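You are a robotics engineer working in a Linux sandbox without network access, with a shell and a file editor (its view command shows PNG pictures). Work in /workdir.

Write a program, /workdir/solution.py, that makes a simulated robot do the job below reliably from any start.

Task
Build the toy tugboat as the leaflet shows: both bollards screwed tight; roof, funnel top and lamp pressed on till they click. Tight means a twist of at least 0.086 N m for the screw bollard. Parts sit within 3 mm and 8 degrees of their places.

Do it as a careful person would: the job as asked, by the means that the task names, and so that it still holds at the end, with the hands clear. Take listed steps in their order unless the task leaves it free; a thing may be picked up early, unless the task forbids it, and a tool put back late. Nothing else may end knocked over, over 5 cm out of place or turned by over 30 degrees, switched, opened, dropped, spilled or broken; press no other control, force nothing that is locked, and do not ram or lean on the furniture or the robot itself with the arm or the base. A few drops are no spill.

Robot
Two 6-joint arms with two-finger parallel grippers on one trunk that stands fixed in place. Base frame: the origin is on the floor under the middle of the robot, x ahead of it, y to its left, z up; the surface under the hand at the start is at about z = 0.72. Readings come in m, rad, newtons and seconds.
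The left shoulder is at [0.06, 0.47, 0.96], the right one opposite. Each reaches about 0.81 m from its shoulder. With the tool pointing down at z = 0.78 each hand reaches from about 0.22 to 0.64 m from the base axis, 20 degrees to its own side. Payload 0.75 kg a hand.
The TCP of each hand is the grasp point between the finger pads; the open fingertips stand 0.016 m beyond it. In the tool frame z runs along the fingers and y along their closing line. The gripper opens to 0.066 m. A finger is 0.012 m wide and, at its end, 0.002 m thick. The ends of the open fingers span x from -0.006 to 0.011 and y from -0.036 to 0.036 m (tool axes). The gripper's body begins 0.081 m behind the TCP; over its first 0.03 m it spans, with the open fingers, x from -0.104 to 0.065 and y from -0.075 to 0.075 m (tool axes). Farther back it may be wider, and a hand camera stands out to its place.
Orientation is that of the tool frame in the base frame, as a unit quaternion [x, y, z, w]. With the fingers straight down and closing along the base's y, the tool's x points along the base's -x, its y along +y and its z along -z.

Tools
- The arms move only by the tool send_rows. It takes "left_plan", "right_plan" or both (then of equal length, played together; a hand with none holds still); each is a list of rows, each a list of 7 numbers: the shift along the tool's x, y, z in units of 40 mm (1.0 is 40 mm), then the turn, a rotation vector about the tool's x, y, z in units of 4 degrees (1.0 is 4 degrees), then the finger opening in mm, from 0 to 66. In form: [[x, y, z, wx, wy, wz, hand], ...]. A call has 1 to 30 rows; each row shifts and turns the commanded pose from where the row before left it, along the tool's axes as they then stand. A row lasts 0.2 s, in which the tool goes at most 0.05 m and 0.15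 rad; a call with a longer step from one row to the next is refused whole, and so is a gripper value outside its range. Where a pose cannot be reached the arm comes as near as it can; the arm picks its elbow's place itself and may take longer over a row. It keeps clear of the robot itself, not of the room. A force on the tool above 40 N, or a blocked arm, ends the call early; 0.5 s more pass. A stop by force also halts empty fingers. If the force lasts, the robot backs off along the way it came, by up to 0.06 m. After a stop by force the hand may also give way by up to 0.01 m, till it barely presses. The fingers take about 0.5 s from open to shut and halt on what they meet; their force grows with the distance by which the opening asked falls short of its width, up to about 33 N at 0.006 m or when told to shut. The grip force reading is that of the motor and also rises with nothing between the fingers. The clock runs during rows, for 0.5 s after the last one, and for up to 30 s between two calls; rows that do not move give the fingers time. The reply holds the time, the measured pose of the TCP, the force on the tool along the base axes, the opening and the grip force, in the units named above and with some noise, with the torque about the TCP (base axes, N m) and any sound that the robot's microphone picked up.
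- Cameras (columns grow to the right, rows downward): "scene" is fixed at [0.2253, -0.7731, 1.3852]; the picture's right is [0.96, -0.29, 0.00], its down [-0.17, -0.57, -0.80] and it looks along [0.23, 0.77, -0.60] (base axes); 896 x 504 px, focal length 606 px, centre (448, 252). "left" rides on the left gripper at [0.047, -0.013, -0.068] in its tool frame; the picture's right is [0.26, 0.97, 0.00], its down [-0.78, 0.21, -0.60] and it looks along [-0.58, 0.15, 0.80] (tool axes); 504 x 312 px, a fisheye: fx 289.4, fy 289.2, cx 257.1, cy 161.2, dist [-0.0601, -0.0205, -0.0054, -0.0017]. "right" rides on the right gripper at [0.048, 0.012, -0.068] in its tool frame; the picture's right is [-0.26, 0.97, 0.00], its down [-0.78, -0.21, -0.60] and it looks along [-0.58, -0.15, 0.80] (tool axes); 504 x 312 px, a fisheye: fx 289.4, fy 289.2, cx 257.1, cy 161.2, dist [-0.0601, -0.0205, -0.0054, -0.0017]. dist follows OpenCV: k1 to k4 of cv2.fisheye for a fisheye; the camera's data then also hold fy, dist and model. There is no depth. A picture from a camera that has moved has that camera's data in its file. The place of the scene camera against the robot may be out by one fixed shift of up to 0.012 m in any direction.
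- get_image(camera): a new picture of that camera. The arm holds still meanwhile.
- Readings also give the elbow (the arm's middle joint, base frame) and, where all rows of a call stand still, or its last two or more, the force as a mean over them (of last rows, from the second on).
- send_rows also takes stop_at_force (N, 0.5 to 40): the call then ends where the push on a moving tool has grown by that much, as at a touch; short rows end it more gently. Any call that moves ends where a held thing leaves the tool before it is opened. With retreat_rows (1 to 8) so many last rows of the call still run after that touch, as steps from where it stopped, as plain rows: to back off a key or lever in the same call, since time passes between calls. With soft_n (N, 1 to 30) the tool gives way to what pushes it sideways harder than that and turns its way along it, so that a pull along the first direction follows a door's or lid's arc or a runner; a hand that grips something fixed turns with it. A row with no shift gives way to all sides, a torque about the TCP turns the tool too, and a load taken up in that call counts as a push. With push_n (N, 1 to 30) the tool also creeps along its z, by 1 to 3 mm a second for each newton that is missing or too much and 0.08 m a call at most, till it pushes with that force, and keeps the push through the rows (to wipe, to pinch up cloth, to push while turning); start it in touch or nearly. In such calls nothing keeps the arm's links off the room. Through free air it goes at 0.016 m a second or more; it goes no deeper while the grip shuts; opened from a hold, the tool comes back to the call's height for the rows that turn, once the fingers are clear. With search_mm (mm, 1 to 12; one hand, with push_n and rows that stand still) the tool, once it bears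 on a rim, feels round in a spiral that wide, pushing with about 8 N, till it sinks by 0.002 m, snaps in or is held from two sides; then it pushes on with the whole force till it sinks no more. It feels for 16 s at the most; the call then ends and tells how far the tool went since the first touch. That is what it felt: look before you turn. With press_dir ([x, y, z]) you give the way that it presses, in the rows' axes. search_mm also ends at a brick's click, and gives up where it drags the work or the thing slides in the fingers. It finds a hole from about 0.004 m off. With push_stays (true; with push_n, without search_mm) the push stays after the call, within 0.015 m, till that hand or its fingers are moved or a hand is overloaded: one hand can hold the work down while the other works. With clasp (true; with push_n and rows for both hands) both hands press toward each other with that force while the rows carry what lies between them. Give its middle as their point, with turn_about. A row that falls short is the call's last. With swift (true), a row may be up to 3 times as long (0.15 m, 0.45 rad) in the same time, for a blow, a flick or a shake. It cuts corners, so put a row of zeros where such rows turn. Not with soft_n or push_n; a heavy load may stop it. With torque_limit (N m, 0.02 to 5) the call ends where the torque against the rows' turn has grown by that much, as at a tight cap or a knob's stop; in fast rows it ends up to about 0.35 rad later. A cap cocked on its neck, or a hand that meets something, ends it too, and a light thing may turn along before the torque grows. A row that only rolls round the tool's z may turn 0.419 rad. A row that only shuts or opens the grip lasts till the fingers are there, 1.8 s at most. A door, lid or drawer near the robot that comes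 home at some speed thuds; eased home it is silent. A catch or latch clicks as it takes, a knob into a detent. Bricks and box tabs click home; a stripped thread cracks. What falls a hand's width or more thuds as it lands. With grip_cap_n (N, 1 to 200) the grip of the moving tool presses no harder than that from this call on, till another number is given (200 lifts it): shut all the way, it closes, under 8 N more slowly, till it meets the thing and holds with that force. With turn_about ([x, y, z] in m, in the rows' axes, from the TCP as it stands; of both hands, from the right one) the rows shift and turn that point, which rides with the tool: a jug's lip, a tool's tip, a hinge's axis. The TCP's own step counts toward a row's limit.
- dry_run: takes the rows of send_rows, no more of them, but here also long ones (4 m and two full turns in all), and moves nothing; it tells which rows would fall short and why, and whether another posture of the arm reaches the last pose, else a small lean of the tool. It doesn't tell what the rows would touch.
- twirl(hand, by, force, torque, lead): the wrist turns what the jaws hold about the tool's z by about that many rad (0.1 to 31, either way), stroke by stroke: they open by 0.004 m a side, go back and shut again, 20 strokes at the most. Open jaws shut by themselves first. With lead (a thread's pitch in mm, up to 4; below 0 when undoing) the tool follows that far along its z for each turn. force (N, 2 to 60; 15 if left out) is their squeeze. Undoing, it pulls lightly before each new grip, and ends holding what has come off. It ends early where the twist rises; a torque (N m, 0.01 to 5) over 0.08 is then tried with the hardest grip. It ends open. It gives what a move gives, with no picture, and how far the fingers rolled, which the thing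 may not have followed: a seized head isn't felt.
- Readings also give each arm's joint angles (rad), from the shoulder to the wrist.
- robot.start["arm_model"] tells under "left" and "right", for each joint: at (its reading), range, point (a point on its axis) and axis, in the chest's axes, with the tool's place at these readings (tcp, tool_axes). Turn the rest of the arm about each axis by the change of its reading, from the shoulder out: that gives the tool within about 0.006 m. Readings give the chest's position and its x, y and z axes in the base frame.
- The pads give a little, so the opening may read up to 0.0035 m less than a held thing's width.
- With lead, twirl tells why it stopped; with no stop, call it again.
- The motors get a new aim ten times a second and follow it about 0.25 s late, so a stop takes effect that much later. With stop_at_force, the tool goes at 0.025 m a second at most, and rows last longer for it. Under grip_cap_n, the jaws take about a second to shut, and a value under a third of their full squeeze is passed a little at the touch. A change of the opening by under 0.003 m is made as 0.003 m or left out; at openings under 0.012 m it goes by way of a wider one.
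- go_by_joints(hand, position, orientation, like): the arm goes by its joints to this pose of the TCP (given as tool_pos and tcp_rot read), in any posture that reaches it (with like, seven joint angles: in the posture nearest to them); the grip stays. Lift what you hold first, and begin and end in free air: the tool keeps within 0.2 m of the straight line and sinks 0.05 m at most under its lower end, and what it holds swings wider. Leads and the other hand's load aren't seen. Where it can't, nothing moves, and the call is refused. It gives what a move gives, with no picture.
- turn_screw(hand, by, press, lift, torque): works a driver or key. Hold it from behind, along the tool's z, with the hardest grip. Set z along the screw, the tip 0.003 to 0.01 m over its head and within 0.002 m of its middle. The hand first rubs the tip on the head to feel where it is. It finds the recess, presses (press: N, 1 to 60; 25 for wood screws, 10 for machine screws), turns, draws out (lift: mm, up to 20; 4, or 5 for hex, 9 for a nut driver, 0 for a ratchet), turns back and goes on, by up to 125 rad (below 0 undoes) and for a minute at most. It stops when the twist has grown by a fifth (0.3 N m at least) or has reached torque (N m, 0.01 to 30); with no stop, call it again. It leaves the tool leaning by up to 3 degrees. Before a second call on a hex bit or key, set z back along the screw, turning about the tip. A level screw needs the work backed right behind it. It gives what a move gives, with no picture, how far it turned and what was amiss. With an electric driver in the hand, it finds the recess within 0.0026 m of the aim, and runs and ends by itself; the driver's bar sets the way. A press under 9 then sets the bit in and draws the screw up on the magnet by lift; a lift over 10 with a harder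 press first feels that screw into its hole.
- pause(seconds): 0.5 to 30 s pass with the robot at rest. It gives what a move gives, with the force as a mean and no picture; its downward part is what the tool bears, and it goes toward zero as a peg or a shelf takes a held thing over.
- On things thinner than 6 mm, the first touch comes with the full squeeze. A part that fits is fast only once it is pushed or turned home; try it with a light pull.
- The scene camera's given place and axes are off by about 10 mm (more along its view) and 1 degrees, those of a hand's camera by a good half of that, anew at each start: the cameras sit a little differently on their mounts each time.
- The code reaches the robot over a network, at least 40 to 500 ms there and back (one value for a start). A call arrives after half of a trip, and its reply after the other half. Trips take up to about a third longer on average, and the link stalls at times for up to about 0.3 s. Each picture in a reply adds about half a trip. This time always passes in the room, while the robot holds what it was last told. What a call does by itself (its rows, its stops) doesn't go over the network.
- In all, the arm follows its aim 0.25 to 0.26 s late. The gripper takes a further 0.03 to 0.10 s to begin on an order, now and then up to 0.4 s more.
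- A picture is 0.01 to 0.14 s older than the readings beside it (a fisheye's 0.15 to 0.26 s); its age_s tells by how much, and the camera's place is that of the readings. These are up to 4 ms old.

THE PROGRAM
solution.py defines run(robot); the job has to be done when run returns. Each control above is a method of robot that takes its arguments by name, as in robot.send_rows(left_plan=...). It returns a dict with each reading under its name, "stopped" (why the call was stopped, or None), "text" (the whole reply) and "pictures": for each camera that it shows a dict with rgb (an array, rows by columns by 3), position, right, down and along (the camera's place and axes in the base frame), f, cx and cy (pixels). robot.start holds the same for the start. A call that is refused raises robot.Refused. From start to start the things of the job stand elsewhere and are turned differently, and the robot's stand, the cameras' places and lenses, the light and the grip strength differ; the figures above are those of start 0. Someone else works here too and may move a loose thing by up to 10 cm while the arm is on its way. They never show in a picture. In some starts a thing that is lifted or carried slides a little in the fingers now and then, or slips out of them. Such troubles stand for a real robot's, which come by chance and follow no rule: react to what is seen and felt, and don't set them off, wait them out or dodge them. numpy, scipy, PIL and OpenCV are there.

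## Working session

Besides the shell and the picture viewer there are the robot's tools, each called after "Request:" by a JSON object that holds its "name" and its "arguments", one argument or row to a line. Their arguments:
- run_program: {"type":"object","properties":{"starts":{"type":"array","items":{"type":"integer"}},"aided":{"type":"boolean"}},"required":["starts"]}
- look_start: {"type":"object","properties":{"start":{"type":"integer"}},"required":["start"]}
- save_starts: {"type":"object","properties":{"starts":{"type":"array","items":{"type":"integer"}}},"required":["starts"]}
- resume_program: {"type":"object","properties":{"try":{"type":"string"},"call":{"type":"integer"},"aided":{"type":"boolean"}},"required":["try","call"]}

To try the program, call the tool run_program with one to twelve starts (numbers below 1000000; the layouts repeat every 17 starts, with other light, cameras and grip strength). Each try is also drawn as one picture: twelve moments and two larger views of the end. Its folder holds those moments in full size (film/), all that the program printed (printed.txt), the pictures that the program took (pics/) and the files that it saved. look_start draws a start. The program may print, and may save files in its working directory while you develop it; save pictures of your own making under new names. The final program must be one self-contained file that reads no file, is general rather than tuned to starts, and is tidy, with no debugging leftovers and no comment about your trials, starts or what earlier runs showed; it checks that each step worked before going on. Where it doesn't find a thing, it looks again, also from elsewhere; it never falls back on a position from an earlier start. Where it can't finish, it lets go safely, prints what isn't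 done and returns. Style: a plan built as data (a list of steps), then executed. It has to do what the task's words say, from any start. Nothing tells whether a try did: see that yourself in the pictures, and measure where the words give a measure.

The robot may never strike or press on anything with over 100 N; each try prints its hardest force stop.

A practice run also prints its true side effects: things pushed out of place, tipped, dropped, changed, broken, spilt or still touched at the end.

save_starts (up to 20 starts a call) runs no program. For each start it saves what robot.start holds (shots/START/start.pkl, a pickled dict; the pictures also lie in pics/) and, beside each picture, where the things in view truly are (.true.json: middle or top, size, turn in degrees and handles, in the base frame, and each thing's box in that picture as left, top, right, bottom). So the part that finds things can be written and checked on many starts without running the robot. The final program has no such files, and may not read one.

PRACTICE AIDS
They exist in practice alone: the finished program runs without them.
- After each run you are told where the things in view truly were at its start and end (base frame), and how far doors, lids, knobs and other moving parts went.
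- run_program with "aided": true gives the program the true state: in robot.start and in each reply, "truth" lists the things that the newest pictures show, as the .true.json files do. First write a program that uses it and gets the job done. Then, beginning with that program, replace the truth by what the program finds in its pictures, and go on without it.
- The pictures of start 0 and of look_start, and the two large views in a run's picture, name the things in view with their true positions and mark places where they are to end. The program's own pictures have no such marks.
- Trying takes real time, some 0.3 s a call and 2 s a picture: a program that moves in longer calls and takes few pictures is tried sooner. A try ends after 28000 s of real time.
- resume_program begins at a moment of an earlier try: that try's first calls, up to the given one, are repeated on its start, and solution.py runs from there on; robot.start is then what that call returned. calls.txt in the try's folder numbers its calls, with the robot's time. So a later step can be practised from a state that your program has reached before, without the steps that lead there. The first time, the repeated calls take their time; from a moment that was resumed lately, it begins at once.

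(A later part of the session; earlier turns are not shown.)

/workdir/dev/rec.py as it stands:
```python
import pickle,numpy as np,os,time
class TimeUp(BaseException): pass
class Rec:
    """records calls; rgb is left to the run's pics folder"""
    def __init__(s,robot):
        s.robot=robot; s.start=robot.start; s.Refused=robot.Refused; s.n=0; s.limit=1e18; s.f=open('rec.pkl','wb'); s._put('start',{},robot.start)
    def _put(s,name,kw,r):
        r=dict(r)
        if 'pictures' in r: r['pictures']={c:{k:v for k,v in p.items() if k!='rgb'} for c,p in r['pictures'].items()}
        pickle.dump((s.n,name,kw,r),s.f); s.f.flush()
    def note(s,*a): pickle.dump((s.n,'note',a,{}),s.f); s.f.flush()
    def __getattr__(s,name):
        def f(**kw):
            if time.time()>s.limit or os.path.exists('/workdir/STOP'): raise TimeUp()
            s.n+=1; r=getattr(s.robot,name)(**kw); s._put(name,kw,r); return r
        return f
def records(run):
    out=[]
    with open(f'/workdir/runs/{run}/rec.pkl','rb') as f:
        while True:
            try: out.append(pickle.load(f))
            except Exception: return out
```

```bash
cd /workdir; ls; wc -l src/*.py; cat solution.py; cat dev/harness.py
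```

```text
dev
m.sh
mont.py
pics
runs
shots
solution.py
src
start0
v
   270 src/arm.py
   227 src/bench.py
   252 src/geo.py
   165 src/job.py
   213 src/parts.py
   224 src/plan.py
   308 src/scene.py
   135 src/space.py
    37 src/steps.py
   174 src/vis.py
   383 src/work.py
  2388 total
import sys; sys.path[:0]=['/workdir/src','/workdir/dev']
from harness import *
def run(robot):
    dev_run(robot,skip=('weight','bollard','barrel','life ring'),limit=45)
"""dev harness: logging, overlays and state pickles"""
import sys; sys.path[:0]=['/workdir/src','/workdir/dev','/workdir']
import job as jobmod,pickle,time,os,traceback
from job import *
from rec import Rec,TimeUp
from draw import overlay
np.set_printoptions(linewidth=250,suppress=True,legacy='1.25',precision=2)
U=np.array([MM]*3+[np.pi/180]*3)
KINDS={k.name:k for k in KIT+[HULL,DECK_PLATE,BOARD]}
class H: job=None; robot=None; base=0; log=None
def fmt(x):
    if isinstance(x,Shot):
        n=H.robot.n+H.base; B=H.job.bench
        cv2.imwrite(f'o{n:04d}.jpg',overlay(x.picture,x.camera,[(p.shape,p.pose) for p in B.parts]+x.hand(),reach=2,spacing=3.0)); 
        pickle.dump(dict(side=x.arm.side,camera=x.camera,mount=x.arm.mount,opening=x.opening,parts=[(p.kind.name,p.pose) for p in B.parts]),open(f'o{n:04d}.pkl','wb'))
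        return f'o{n:04d}'
    if isinstance(x,np.ndarray): return '['+' '.join(f'{v:.1f}' for v in (x/U if x.shape==(6,) else x.ravel()))+']'
    if isinstance(x,list): return '['+','.join(fmt(v) for v in x)+']'
    if isinstance(x,tuple): return '/'.join(fmt(v) for v in x)
    if isinstance(x,(float,np.floating)): return f'{x:.2f}'
    return str(x)
def note(*a):
    H.log and H.log.write(f'{H.robot.n+H.base:4d} '+' '.join(fmt(x) for x in a)+'\n'); H.log and H.log.flush()
for m in list(sys.modules.values()):
    if getattr(m,'__file__',None) and '/workdir/src' in m.__file__: m.note=note
def save(job,tag):
    B=job.bench; P=B.parts; ix=lambda p:None if p is None else P.index(p); n=H.robot.n+H.base
    st=dict(n=n,arms=[{k:v for k,v in a.__dict__.items() if k!='link'} for a in B.arms],parts=[(p.kind.name,p.pose,p.fitted) for p in P],missing=[k.name for k in B.missing],
        hull=ix(B.hull),board=ix(B.board),leads=B.leads,done={k:ix(p) for k,p in job.fitted.items() if p in P},hand={k:v for k,v in job.hand.__dict__.items() if k not in('bench','arm','part')},arm=job.hand.arm and job.hand.arm.side,part=ix(job.hand.part))
    pickle.dump(st,open(f'state{n:04d}.pkl','wb')); note('== saved',tag)
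def restore(job,path):
    st=pickle.load(open(path,'rb')); B=job.bench; H.base=st['n']
    for a,d in zip(B.arms,st['arms']): a.__dict__.update(d)
    B.parts=[Part(KINDS[k],p) for k,p,f in st['parts']]
    for p,x in zip(B.parts,st['parts']): p.fitted=x[2]
    g=lambda i:None if i is None else B.parts[i]
    B.missing=[KINDS[k] for k in st['missing']]; B.hull,B.board=g(st['hull']),g(st['board']); B.leads=st.get('leads',[]); job.fitted={k:g(i) for k,i in st['done'].items()}
    job.hand.__dict__.update(st['hand']); job.hand.part=g(st['part']); job.hand.arm=st['arm'] and [a for a in B.arms if a.side==st['arm']][0]
def begin(robot,state=None):
    H.robot=Rec(robot); H.log=open('log.txt','w'); H.job=job=Job(H.robot)
    if state: restore(job,state)
    open('base','w').write(str(H.base))
    return job
def dev_run(robot,skip=(),limit=100,state=None,until=None):
    """the real job, but a failed step does not end it"""
    job=begin(robot,state); H.robot.limit=time.time()+limit*60; t0=time.time()
    STEPS[:]=[s for s in STEPS if not any(k in s.name for k in skip)]
    if until: del STEPS[[s.name for s in STEPS].index(until)+1:]
    real=job.persist; bad=[]
    def persist(name,action,*a):
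        if state and name in('survey','clearing the way'): return
        if a and a[0].host not in job.fitted or name in bad: return
        if name=='inspection': STEPS[:]=[s for s in STEPS if s.name in job.fitted]
        try: real(name,action,*a)
        except Exception as e:
            note('!!!! FAILED',name,str(e) if isinstance(e,Setback) else traceback.format_exc()); print('FAILED',name,repr(e)[:200]); bad.append(name)
            if name=='survey' or len(bad)>4: raise TimeUp()
            try: job.hand.recover()
            except Exception: note('!!!! recover',traceback.format_exc()); raise TimeUp()
        note('time',name,round(job.link.reply['clock']),'real',round(time.time()-t0),'cpu',round(time.process_time())); save(job,name)
    job.persist=persist
    try: job.build(); persist('winding up',job.wind_up)
    except TimeUp: print('TIME UP')
    print('undone',[s.name for s in job.undone],'astray',[s.name for s in job.astray])
```

```bash
cd /workdir; cat src/geo.py src/arm.py
```

```text
import cv2
import numpy as np
from scipy.spatial.transform import Rotation

# ---------------------------------------------------------------- rigid motions

MM = 0.001
UP = np.array([0.0, 0.0, 1.0])


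def rot_x(a):
    c, s = np.cos(a), np.sin(a)
    return np.array([[1, 0, 0], [0, c, -s], [0, s, c]])


def rot_y(a):
    c, s = np.cos(a), np.sin(a)
    return np.array([[c, 0, s], [0, 1, 0], [-s, 0, c]])


def rot_z(a):
    c, s = np.cos(a), np.sin(a)
    return np.array([[c, -s, 0], [s, c, 0], [0, 0, 1]])


def rot_of(vector):
    return cv2.Rodrigues(np.asarray(vector, float))[0]


def vector_of(rot):
    skew = np.array([rot[2, 1] - rot[1, 2], rot[0, 2] - rot[2, 0], rot[1, 0] - rot[0, 1]]) / 2
    sine, cosine = np.linalg.norm(skew), (np.trace(rot) - 1) / 2
    if cosine < -0.9:
        return Rotation.from_matrix(rot).as_rotvec()
    return skew * (np.arctan2(sine, cosine) / sine if sine > 1e-12 else 1.0)


def frame(position=(0, 0, 0), rot=None):
    pose = np.eye(4)
    pose[:3, 3] = position
    if rot is not None:
        pose[:3, :3] = rot
    return pose


def inverse(pose):
    return frame(-pose[:3, :3].T @ pose[:3, 3], pose[:3, :3].T)


def carry(pose, points):
    return np.asarray(points) @ pose[:3, :3].T + pose[:3, 3]


def nudge(step):
    """The pose of a shift (first three numbers) and a turn (last three)."""
    return frame(step[:3], rot_of(step[3:6]))


def step_of(pose):
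    return np.concatenate([pose[:3, 3], vector_of(pose[:3, :3])])


def shifted(pose, by):
    return frame(pose[:3, 3] + by, pose[:3, :3])


def spun(pose, angle, about):
    """A pose turned about the upright line through a point."""
    return frame(about, rot_z(angle)) @ shifted(pose, -about)


def unit(vectors):
    vectors = np.asarray(vectors, float)
    return vectors / np.maximum(np.linalg.norm(vectors, axis=-1, keepdims=True), 1e-12)


def wrap(angle, period=2 * np.pi):
    return (angle + period / 2) % period - period / 2


def heading(pose):
    return np.arctan2(pose[1, 0], pose[0, 0])


def lean(pose):
    return np.arccos(np.clip(pose[2, 2], -1, 1))


def cross(a, b):
    return np.stack([a[..., 1] * b[..., 2] - a[..., 2] * b[..., 1], a[..., 2] * b[..., 0] - a[..., 0] * b[..., 2],
                     a[..., 0] * b[..., 1] - a[..., 1] * b[..., 0]], -1)


# ---------------------------------------------------------------- shapes

class Shape:
    """A rigid body made of coloured four-cornered faces; it is built in millimetres."""

    def __init__(self):
        self.vertices, self.quads, self.colours, self.smooth, self.marks = [], [], [], [], []

    def loft(self, rings, colours, caps=(True, True), smooth=False):
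        """Skin a sequence of counter-clockwise rings of points, given from the bottom up."""
        count, base = len(rings[0]), len(self.vertices)
        if not isinstance(colours, list):
            colours = [colours] * max(len(rings) - 1, 1)
        for ring in rings:
            self.vertices.extend(ring)
        for k in range(len(rings) - 1):
            low, high = base + k * count, base + (k + 1) * count
            for i in range(count):
                j = (i + 1) % count
                self._face([low + i, low + j, high + j, high + i], colours[k], smooth)
        if caps[0]:
            self._fan([base + i for i in range(count)][::-1], colours[0])
        if caps[1]:
            self._fan([base + (len(rings) - 1) * count + i for i in range(count)], colours[-1])
        return self

    def _face(self, quad, colour, smooth=False):
        self.quads.append(quad)
        self.colours.append(colour)
        self.smooth.append(smooth)

    def _fan(self, loop, colour):
        for i in range(1, len(loop) - 1, 2):
            self._face([loop[0], loop[i], loop[i + 1], loop[min(i + 2, len(loop) - 1)]], colour)

    def prism(self, outline, low, high, colour, at=None):
        rings = [np.column_stack([outline, np.full(len(outline), z)]) for z in (low, high)]
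        return self.loft(rings if at is None else [carry(at, ring) for ring in rings], colour)

    def box(self, x, y, z, colour, at=None):
        return self.prism([(x[0], y[0]), (x[1], y[0]), (x[1], y[1]), (x[0], y[1])], z[0], z[1], colour, at)

    def turned(self, profile, colours, at=None, caps=(True, True), sides=24, smooth=False):
        """A body of revolution about z, from (radius, height) pairs."""
        angles = np.arange(sides) * 2 * np.pi / sides
        grow = 1 + (np.pi / sides) ** 2 / 3
        rings = [np.column_stack([r * grow * np.cos(angles), r * grow * np.sin(angles), np.full(sides, z)])
                 for r, z in profile]
        return self.loft(rings if at is None else [carry(at, ring) for ring in rings], colours, caps, smooth)

    def tube(self, inner, outer, low, high, colour, at=None):
        profile = [(inner, low), (outer, low), (outer, high), (inner, high), (inner, low)]
        return self.turned(profile, colour, at, caps=(False, False))

    def patch(self, outline, at, colour):
        """A flat print on the plane z = 0 of the frame `at`."""
        return self.loft([carry(at, np.column_stack([outline, np.full(len(outline), 0.03)]))], colour, (False, True))

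    def done(self):
        self.vertices = np.array(self.vertices, float) * MM
        self.quads, self.smooth = np.array(self.quads), np.array(self.smooth)
        self.paints = np.array([HUE_OF.get(c, -1) for c in self.colours])
        self.colours = np.array([PAINTS[c] for c in self.colours], np.float32)
        corners = self.vertices[self.quads]
        self.normals = unit(cross(corners[:, 2] - corners[:, 0], corners[:, 3] - corners[:, 1]))
        self.low, self.high = self.vertices.min(0), self.vertices.max(0)
        self.middle = (self.low + self.high) / 2
        self.radius = np.linalg.norm(self.vertices - self.middle, axis=1).max()
        twin = np.unique(np.round(self.vertices, 7), axis=0, return_index=True, return_inverse=True)
        same = twin[1][twin[2].ravel()]
        faces_at = {}
        for face, quad in enumerate(same[self.quads]):
            for a, b in zip(quad, np.roll(quad, -1)):
                if a != b:
                    faces_at.setdefault((min(a, b), max(a, b)), []).append(face)
        self.edges = np.array(list(faces_at))
        self.beside = np.array([(faces[0], faces[-1]) for faces in faces_at.values()])
        a, b = self.beside.T
        bent = (self.normals[a] * self.normals[b]).sum(1) < np.cos(np.radians(28))
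        self.sharp = (a == b) | (bent & ~(self.smooth[a] & self.smooth[b])) | (self.colours[a] != self.colours[b]).any(1)
        return self

    def skin(self, spacing):
        """Points all over the surface, about `spacing` apart."""
        points = []
        for a, b, c, d in self.vertices[self.quads]:
            u, v = (np.linspace(0, 1, int(max(np.linalg.norm(p - q), np.linalg.norm(r - s)) / spacing + 1.8))[:, None, None]
                    for p, q, r, s in ((a, b, d, c), (a, d, b, c)))
            near, far = a + (b - a) * u, d + (c - d) * u
            points.append((near + (far - near) * v.reshape(1, -1, 1)).reshape(-1, 3))
        points = np.concatenate(points)
        return points[np.unique(np.round(points / (0.7 * spacing)), axis=0, return_index=True)[1]]

    def cast(self, eye, rays):
        """Distance and face of the first hit of each ray from `eye` (inf and -1 for none)."""
        depth, which = np.full(len(rays), np.inf), np.full(len(rays), -1)
        towards = self.middle - eye
        along = rays @ towards
        near = np.flatnonzero((towards @ towards - np.maximum(along, 0) ** 2) < self.radius ** 2 * 1.01)
        corners = self.vertices[self.quads] - eye
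        offset = (corners[:, 0] * self.normals).sum(1)
        front = np.flatnonzero(offset < 0)
        if not len(near) or not len(front):
            return depth, which
        corners = corners[front]
        walls = unit(cross(np.roll(corners, -1, 1), corners)).astype(np.float32).transpose(1, 2, 0)
        for start in range(0, len(near), 4000):
            chunk = near[start:start + 4000]
            some = rays[chunk].astype(np.float32)
            inside = some @ walls[0] >= -1e-6
            for wall in walls[1:]:
                inside &= some @ wall >= -1e-6
            ray, face = np.nonzero(inside)
            ray, face = chunk[ray], front[face]
            reach = offset[face] / np.minimum((rays[ray] * self.normals[face]).sum(1), -1e-9)
            order = np.argsort(-reach)
            depth[ray[order]], which[ray[order]] = reach[order], face[order]
        return depth, which

    def outline(self, eye, spacing):
        """Points on the creases and contours that face `eye`, `spacing` radians apart, as (edge, fraction)."""
        front = ((eye - self.vertices[self.quads[:, 0]]) * self.normals).sum(1) > 0
        a, b = front[self.beside.T]
        shown = np.flatnonzero((self.sharp & (a | b)) | (a != b))
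        ends = self.vertices[self.edges[shown]] - eye
        span = np.linalg.norm(unit(ends[:, 0]) - unit(ends[:, 1]), axis=1) / spacing
        total = np.cumsum(span)
        marks = np.arange(0.5, total[-1], 1.0) if len(total) else np.zeros(0)
        index = np.searchsorted(total, marks)
        return shown[index], 1 - (total[index] - marks) / np.maximum(span[index], 1e-9)

    def on_edges(self, edge, fraction):
        a, b = self.vertices[self.edges[edge, 0]], self.vertices[self.edges[edge, 1]]
        return a + (b - a) * fraction[:, None], unit(b - a)


PAINTS = {
    "red": (175, 45, 48), "tan": (205, 175, 120), "white": (215, 210, 205), "blue": (62, 105, 180),
    "yellow": (220, 180, 40), "black": (52, 50, 52), "steel": (125, 125, 130), "brown": (110, 72, 48),
    "orange": (225, 115, 45), "amber": (235, 160, 65), "green": (75, 150, 60), "teal": (68, 108, 108),
    "glass": (40, 75, 95), "table": (200, 196, 192), "finger": (36, 35, 35), "hoop": (35, 35, 35),
    "hole": (45, 55, 55), "brass": (170, 135, 55),
}


# How each paint shows in a picture that is balanced on the board: mean and spread of the
# log brightness, of log red over green and of log blue over green.
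HUES = {
    "teal": (4.53, 0.24, -0.42, 0.06, 0.0, 0.035), "red": (4.15, 0.45, 0.95, 0.33, 0.0, 0.07),
    "tan": (4.95, 0.3, 0.04, 0.05, -0.36, 0.07), "white": (5.2, 0.28, -0.11, 0.04, -0.04, 0.03),
    "steel": (4.92, 0.17, -0.135, 0.04, 0.0, 0.028), "black": (4.0, 0.36, -0.13, 0.08, -0.01, 0.04),
    "brown": (4.3, 0.25, 0.2, 0.07, -0.29, 0.08), "orange": (4.75, 0.32, 0.4, 0.14, -0.65, 0.22),
    "yellow": (4.5, 0.45, 0.07, 0.06, -1.3, 0.38), "blue": (4.4, 0.45, -0.55, 0.14, 0.42, 0.09),
    "green": (4.15, 0.45, -0.6, 0.14, -0.68, 0.22),
}
HUE_OF = {name: k for k, name in enumerate(HUES)}
HUE_OF["amber"] = HUE_OF["orange"]
ALIKE = np.eye(len(HUES), dtype=np.float32)
ALIKE[3:5, 3:5] = (1, 0.3), (0.8, 1.2)
from vis import *
# ---------------------------------------------------------------- the arms

SHOULDERS = {"left": (0.06, 0.47, 0.96), "right": (0.06, -0.47, 0.96)}
MOUNTS = {"left": (0.0475, -0.0126, -0.0674, -0.5443, -0.4190, 1.2634),
          "right": (0.0475, 0.0126, -0.0672, -0.4489, -0.5820, 1.7590)}
UPPER_ARM, FOREARM, HAND = np.array([0.06, 0.0, 0.3]), 0.3, 0.1998
TOOL_AXES = np.array([[0.0, 0, 1], [0, 1, 0], [-1, 0, 0]])
JOINT_LOW = np.array([-2.9, -1.5, 0.36, -2.4, 0.26, -2.95])
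JOINT_HIGH = np.array([2.9, 1.235, 2.75, 2.4, 2.1, 2.95])
AIM_HIGH = np.array([3.0, 1.212, 3.0, 3.0, 2.18, 3.03])
COMPLIANCE = 1 / np.array([260.0, 380, 330, 110, 55, 15])
GOING_ON, TURNING_BACK = np.array([0.3, 0.06, 0.1]), np.array([6.0, 9, 9])
JIGGLE = np.outer([1, -0.8, 0.55, -0.35, 0], [0, 0, 0, 0.016, 0.016, 0.024])
SWELLING = np.array([0.45, 0.6, 0.7, 0.8, 0.9, 1, 1, 1, 1, 0.85, 0.65, 0.45, 0.25, 0])
WIDE_OPEN = 66 * MM


def linkage(joints):
    """Axes and pivots of the six joints and the tool's pose, all seen from the shoulder."""
    waist = rot_z(joints[0])
    upper = waist @ rot_y(joints[1])
    fore = upper @ rot_y(joints[2] - np.pi / 2)
    cuff = fore @ rot_x(joints[3]) @ rot_y(joints[4])
    elbow = upper @ UPPER_ARM
    wrist = elbow + fore[:, 0] * FOREARM
    axes = np.array([UP, waist[:, 1], waist[:, 1], fore[:, 0], cuff[:, 1], cuff[:, 0]])
    pivots = np.array([np.zeros(3), np.zeros(3), elbow, wrist, wrist, wrist])
    return axes, pivots, frame(wrist + cuff[:, 0] * HAND, cuff @ rot_x(joints[5]) @ TOOL_AXES)


def jacobian(joints, point=(0, 0, 0)):
    """Shift of a point of the tool and turn of the tool for each joint, in the shoulder's axes."""
    axes, pivots, tool = linkage(joints)
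    return np.hstack([cross(axes, carry(tool, point) - pivots), axes]).T


def joints_for(tool):
    """Joint angles for one or many tool poses seen from the shoulder; nan where the arm is too short."""
    x, y, z = tool[..., :3, 0], tool[..., :3, 1], tool[..., :3, 2]
    wrist = tool[..., :3, 3] - z * HAND
    waist, out, up = np.arctan2(wrist[..., 1], wrist[..., 0]), np.hypot(wrist[..., 0], wrist[..., 1]), wrist[..., 2]
    upper, span = np.linalg.norm(UPPER_ARM), np.hypot(out, up)
    cosine = (upper ** 2 + span ** 2 - FOREARM ** 2) / (2 * upper * span)
    rise = np.arctan2(out, up) - np.arccos(np.where(np.abs(cosine) <= 1, cosine, np.nan))
    shoulder = rise - np.arctan2(UPPER_ARM[0], UPPER_ARM[2])
    dip = np.arctan2(out - upper * np.sin(rise), up - upper * np.cos(rise))
    ahead = np.stack([np.cos(waist) * np.sin(dip), np.sin(waist) * np.sin(dip), np.cos(dip)], -1)
    aside = np.stack([-np.sin(waist), np.cos(waist), 0 * waist], -1)
    roll = np.arctan2((aside * z).sum(-1), -(cross(ahead, aside) * z).sum(-1))
    bend = np.arccos(np.clip((ahead * z).sum(-1), -1, 1))
    twist = np.arctan2((ahead * y).sum(-1), -(ahead * x).sum(-1))
    return np.stack([waist, shoulder, dip - shoulder, roll, bend, twist], -1)


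def tool_turn(yaw, tilt):
    """The tool pointing down and tilted toward the heading `yaw`, with its camera behind."""
    return rot_z(yaw) @ rot_y(-tilt) @ np.diag([-1.0, 1, -1])


def eased(count):
    """Fractions of a move that starts and ends gently."""
    speed = np.minimum(np.minimum(np.arange(count) + 0.6, 0.5 * np.arange(count)[::-1] + 0.2), 1.6)
    return np.cumsum(speed) / speed.sum()


class Setback(Exception):
    """Something did not work, and the step has to be taken up anew."""


class Arm:
    """One arm with its calibration. It makes up for the lag that friction gives each joint."""

    def __init__(self, link, side):
        self.link, self.side, self.mirror = link, side, 1 if side == "right" else -1
        self.shoulder = frame(SHOULDERS[side])
        self.nominal_mount = nudge(np.array(MOUNTS[side]))
        self.base, self.zero, self.mount, self.trim = self.shoulder.copy(), np.zeros(6), self.nominal_mount.copy(), np.eye(4)
        self.grip, self.board_colour = WIDE_OPEN, np.array(PAINTS["teal"], float)
        self.way, self.learnt, self.shakes, self.shunned = np.zeros(6), np.zeros((2, 6)), 0, []
        self.read(link.reply)
        self.aim, self.in_step = self.joints.copy(), False
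        self.rest = self.joints_at(frame((0.33, -0.47 * self.mirror, 1.0), tool_turn(0, 0)))

    def read(self, reply):
        side, mirror = self.side, self.mirror
        self.angles = np.array(reply[f"{side}_joint angles"])[[0, 1, 3, 4, 5, 6]] * (mirror, 1, 1, mirror, 1, mirror)
        self.joints = self.fused(frame(reply[f"{side}_tool_pos"], Rotation.from_quat(reply[f"{side}_tcp_rot"]).as_matrix()))
        self.opening = reply[f"{side}_opening"]
        self.force = np.array(reply[f"{side}_force"])
        self.twist = np.array(reply[f"{side}_ft_torque"]) @ -linkage(self.joints)[2][:3, 2]

    def fused(self, reading):
        """The joint angles that agree best with both the coarse joint readings and a reading of the tool's pose."""
        tool, read = linkage(self.angles)[2], inverse(self.shoulder) @ reading
        miss = np.concatenate([read[:3, 3] - tool[:3, 3], vector_of(read[:3, :3] @ tool[:3, :3].T)])
        weight = np.repeat([1 / 0.05, 1 / 1.2], 3)
        slope = jacobian(self.angles) * weight[:, None]
        return self.angles + np.linalg.solve(slope.T @ slope + np.eye(6) / 1.5 ** 2, slope.T @ (miss * weight))

    def photograph(self):
        picture = Picture(self.link.robot.get_image(camera=self.side)["pictures"][self.side])
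        self.joints = self.fused(picture.given @ inverse(self.nominal_mount))
        return picture

    def pose_at(self, joints):
        return self.trim @ self.base @ linkage(joints + self.zero)[2]

    @property
    def pose(self):
        return self.pose_at(self.joints)

    def joints_at(self, pose):
        return joints_for(inverse(self.trim @ self.base) @ pose) - self.zero

    def reaches(self, pose):
        joints = self.joints_at(pose)
        return ((joints > JOINT_LOW) & (joints < JOINT_HIGH)).all(-1)

    def bearing(self, point):
        return np.arctan2(*(point - self.base[:3, 3])[1::-1])

    def lag(self, joints, way):
        """How far each joint comes to rest from its aim after moving the given way."""
        pivots = linkage(joints)[1]
        outward = np.array([np.cos(joints[0]), np.sin(joints[0]), 0])
        load = max((7.4 * pivots[2] + 12.3 * pivots[3]) @ outward + 0.3, 2.0)
        rising = np.array([-4.8, 0.8 * load, 0.5, -3.0, -3.0, -6.0]) * 1e-3 + self.learnt[0]
        falling = np.array([4.8, 4.2 * load, 23.0, 3.5, 4.5, 6.0]) * 1e-3 + self.learnt[1]
        return (rising + falling) / 2 + way * (rising - falling) / 2

    def send(self, aims, **options):
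        """Play a series of aims for the joints, one a row."""
        rows, last = [], self.aim
        for aim in np.minimum(aims, AIM_HIGH):
            step = step_of(inverse(linkage(last)[2]) @ linkage(aim)[2])
            count = int(max(np.linalg.norm(step[:3]) / 0.046, np.linalg.norm(step[3:]) / 0.14)) + 1
            poses = [linkage(joints)[2] for joints in np.linspace(last, aim, count + 1)]
            for a, b in zip(poses, poses[1:]):
                step = step_of(inverse(a) @ b)
                rows.append([float(v) for v in (*step[:3] / 0.04, *np.degrees(step[3:]) / 4, self.grip / MM)])
            last = aim
        self.aim = last
        for start in range(0, len(rows), 30):
            reply = self.link.call("send_rows", **{f"{self.side}_plan": rows[start:start + 30]}, **options)
            trouble = reply["stopped"] or next((key for key in reply if "out of reach" in key), None)
            if trouble:
                self.aim, self.way, self.in_step = self.joints.copy(), np.zeros(6), False
                raise Setback(f"the {self.side} arm was stopped: {trouble}")

    def follow(self, path, free=True, settle=0):
        """Take the joints through a path, one point a row, and wait some rows. Only moves in free air teach the lag."""
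        start, held, aim, aims = self.joints, self.joints.copy(), self.aim.copy(), []
        for k, joints in enumerate(path):
            ahead = path[min(k + 1, len(path) - 1)] - held
            turning = (ahead * self.way <= 0) & (np.abs(ahead) > np.array([1, 2, 3, 1, 1, 2]) * 1e-3)
            self.way = np.where(turning, np.sign(ahead), self.way)
            moving = turning | ((joints - held) * self.way > 1e-5)
            held = np.where(moving, joints, held)
            aim = np.where(moving, joints - self.lag(joints, self.way), aim)
            aims.append(aim)
        self.send(aims + [aim] * settle)
        if free:
            miss = np.clip(self.joints - self.aim - self.lag(self.joints, self.way), -0.01, 0.01)
            moved = np.abs(held - start) > 1e-3
            for row, way in enumerate((1, -1)):
                self.learnt[row] = np.clip(self.learnt[row] + 0.4 * miss * (moved & (self.way == way)), -0.015, 0.015)

    def path_to(self, start, goal, pace=1.0):
        """Rows of a move that is straight in the joints."""
        poses = [linkage(joints)[2] for joints in np.linspace(start, goal, 5)]
        steps = np.array([step_of(inverse(a) @ b) for a, b in zip(poses, poses[1:])])
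        length = max(np.linalg.norm(steps[:, :3], axis=1).sum() / 0.038, np.linalg.norm(steps[:, 3:], axis=1).sum() / 0.13,
                     np.abs(goal - start).max() / 0.2)
        return start + (goal - start) * eased(int(length / pace + 2.8))[:, None]

    def lines(self, *goals, pace=1.0):
        """Rows of straight moves of the tool from where it is through some poses."""
        poses = []
        for first, goal in zip((self.pose, *goals), goals):
            turn, shift = vector_of(first[:3, :3].T @ goal[:3, :3]), goal[:3, 3] - first[:3, 3]
            length = max(np.linalg.norm(shift) / 0.02, np.linalg.norm(turn) / 0.1)
            if length > 0.03 or not poses:
                poses += [frame(first[:3, 3] + shift * part, first[:3, :3] @ rot_of(turn * part)) for part in eased(int(length / pace + 2.6))]
        path = self.joints_at(np.array(poses))
        if not ((path > JOINT_LOW - 0.1) & (path < JOINT_HIGH + 0.06)).all():
            raise Setback(f"the {self.side} arm cannot follow its line")
        return path

    def offset(self, goal, marks):
        """How far some points of the tool are from where they are in `goal`: sideways at most, and upward on average."""
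        miss = carry(self.pose, marks) - carry(goal, marks)
        return np.hypot(miss[:, 0], miss[:, 1]).max(), miss[:, 2].mean()

    def steer(self, goal, marks, drop=0.0, circle=0.0):
        """A small, exact move that brings the marks over their places in `goal` and lowers them by `drop`.

        The big joints only go on the way they last went. The wrist does the rest, with a jiggle that beats its friction
        or, to feel for a hole, in circles of some radius."""
        axes, pose, joints = (self.trim @ self.base)[:3, :3], self.pose, self.joints + self.zero
        slopes = [np.kron(np.eye(2), axes) @ jacobian(joints, mark) for mark in marks]
        across, upward = 1 / np.sqrt(len(marks)), 0.4 if drop else 0.15
        slope = np.vstack([across * each[:2] for each in slopes] + [upward * np.mean(slopes, 0)[2], 0.012 * slopes[0][3:]])
        miss = np.concatenate([0.7 * across * (carry(goal, marks) - carry(pose, marks))[:, :2].ravel(), [-upward * drop],
                               0.012 * vector_of(goal[:3, :3] @ pose[:3, :3].T)])
        choices = []
        for big in np.ndindex(2, 2, 2):
            some = slope * (*big, 1, 1, 1)
            step = np.linalg.solve(some.T @ some + 1e-5 * np.eye(6), some.T @ miss)
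            toll = np.where((step * self.way)[:3] > 0, GOING_ON, TURNING_BACK) @ big
            choices.append((np.linalg.norm(slope @ step - miss) ** 2 + toll * MM ** 2, step))
        step = min(choices, key=lambda choice: choice[0])[1]
        way = np.where(step == 0, self.way, np.sign(step)) * (1, 1, 1, 0, 0, 0)
        start = self.aim + self.lag(self.joints, self.way) - self.lag(self.joints, way)
        self.way, self.shakes = way, self.shakes + 1
        wobble = JIGGLE * (-1) ** self.shakes
        if circle:
            turn = np.arange(len(SWELLING)) * 0.42 * np.pi + self.shakes
            roll = np.sin(turn) / max(np.sin(joints[4]), 0.45)
            wobble = np.column_stack([np.zeros((len(turn), 3)), roll, np.cos(turn), 1.5 * np.cos(0.7 * turn) - roll * np.cos(joints[4])])
            wobble *= SWELLING[:, None] * circle / HAND
        self.send(start + step * np.minimum(np.arange(1, len(wobble) + 1) / 2, 1)[:, None] + wobble)

    def push(self, pose, point, force):
        """Push a point of the tool straight down with some force, keeping it over its place in `pose`."""
        joints = self.joints_at(shifted(pose, UP * self.offset(pose, point[None])[1]))
        torque = jacobian(joints + self.zero, point)[2] * -force
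        self.way = np.sign(torque) * (np.abs(torque) > 0.03 * force)
        aim = joints + COMPLIANCE * torque - self.lag(joints, self.way)
        self.send([(self.aim + aim) / 2, aim, aim, aim])

    def ease_off(self):
        """Stop pushing, and stay in place."""
        self.way = np.zeros(6)
        self.send([self.joints - self.lag(self.joints, self.way)] * 2)

    def set_grip(self, opening, rows=1, **options):
        opening = float(np.clip(opening, 0, WIDE_OPEN))
        if opening != self.grip or options:
            self.grip = opening
            self.send([self.aim] * rows, **options)

    def get_in_step(self):
        """Tell the arm its aim outright, so that the rows that follow start from a known pose."""
        self.aim = self.joints - self.lag(self.joints, np.zeros(6))
        pose = self.shoulder @ linkage(self.aim)[2]
        self.link.call("go_by_joints", hand=self.side, position=pose[:3, 3].tolist(),
                       orientation=Rotation.from_matrix(pose[:3, :3]).as_quat().tolist(),
                       like=self.link.reply[f"{self.side}_joint angles"])
        self.way, self.in_step = np.zeros(6), True


class Link:
    """The line to the robot; every reply updates both arms, and the clicks that are heard are counted."""

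    def __init__(self, robot):
        self.robot, self.reply, self.clicks = robot, robot.start, 0
        self.arms = [Arm(self, side) for side in ("right", "left")]

    def call(self, name, **arguments):
        try:
            self.reply = getattr(self.robot, name)(**arguments)
        except self.robot.Refused as refusal:
            for arm in self.arms:
                arm.aim, arm.way, arm.in_step = arm.joints.copy(), np.zeros(6), False
            raise Setback(f"the robot refused a move: {refusal}")
        self.clicks += "click" in self.reply["text"]
        for arm in self.arms:
            arm.read(self.reply)
        return self.reply
```

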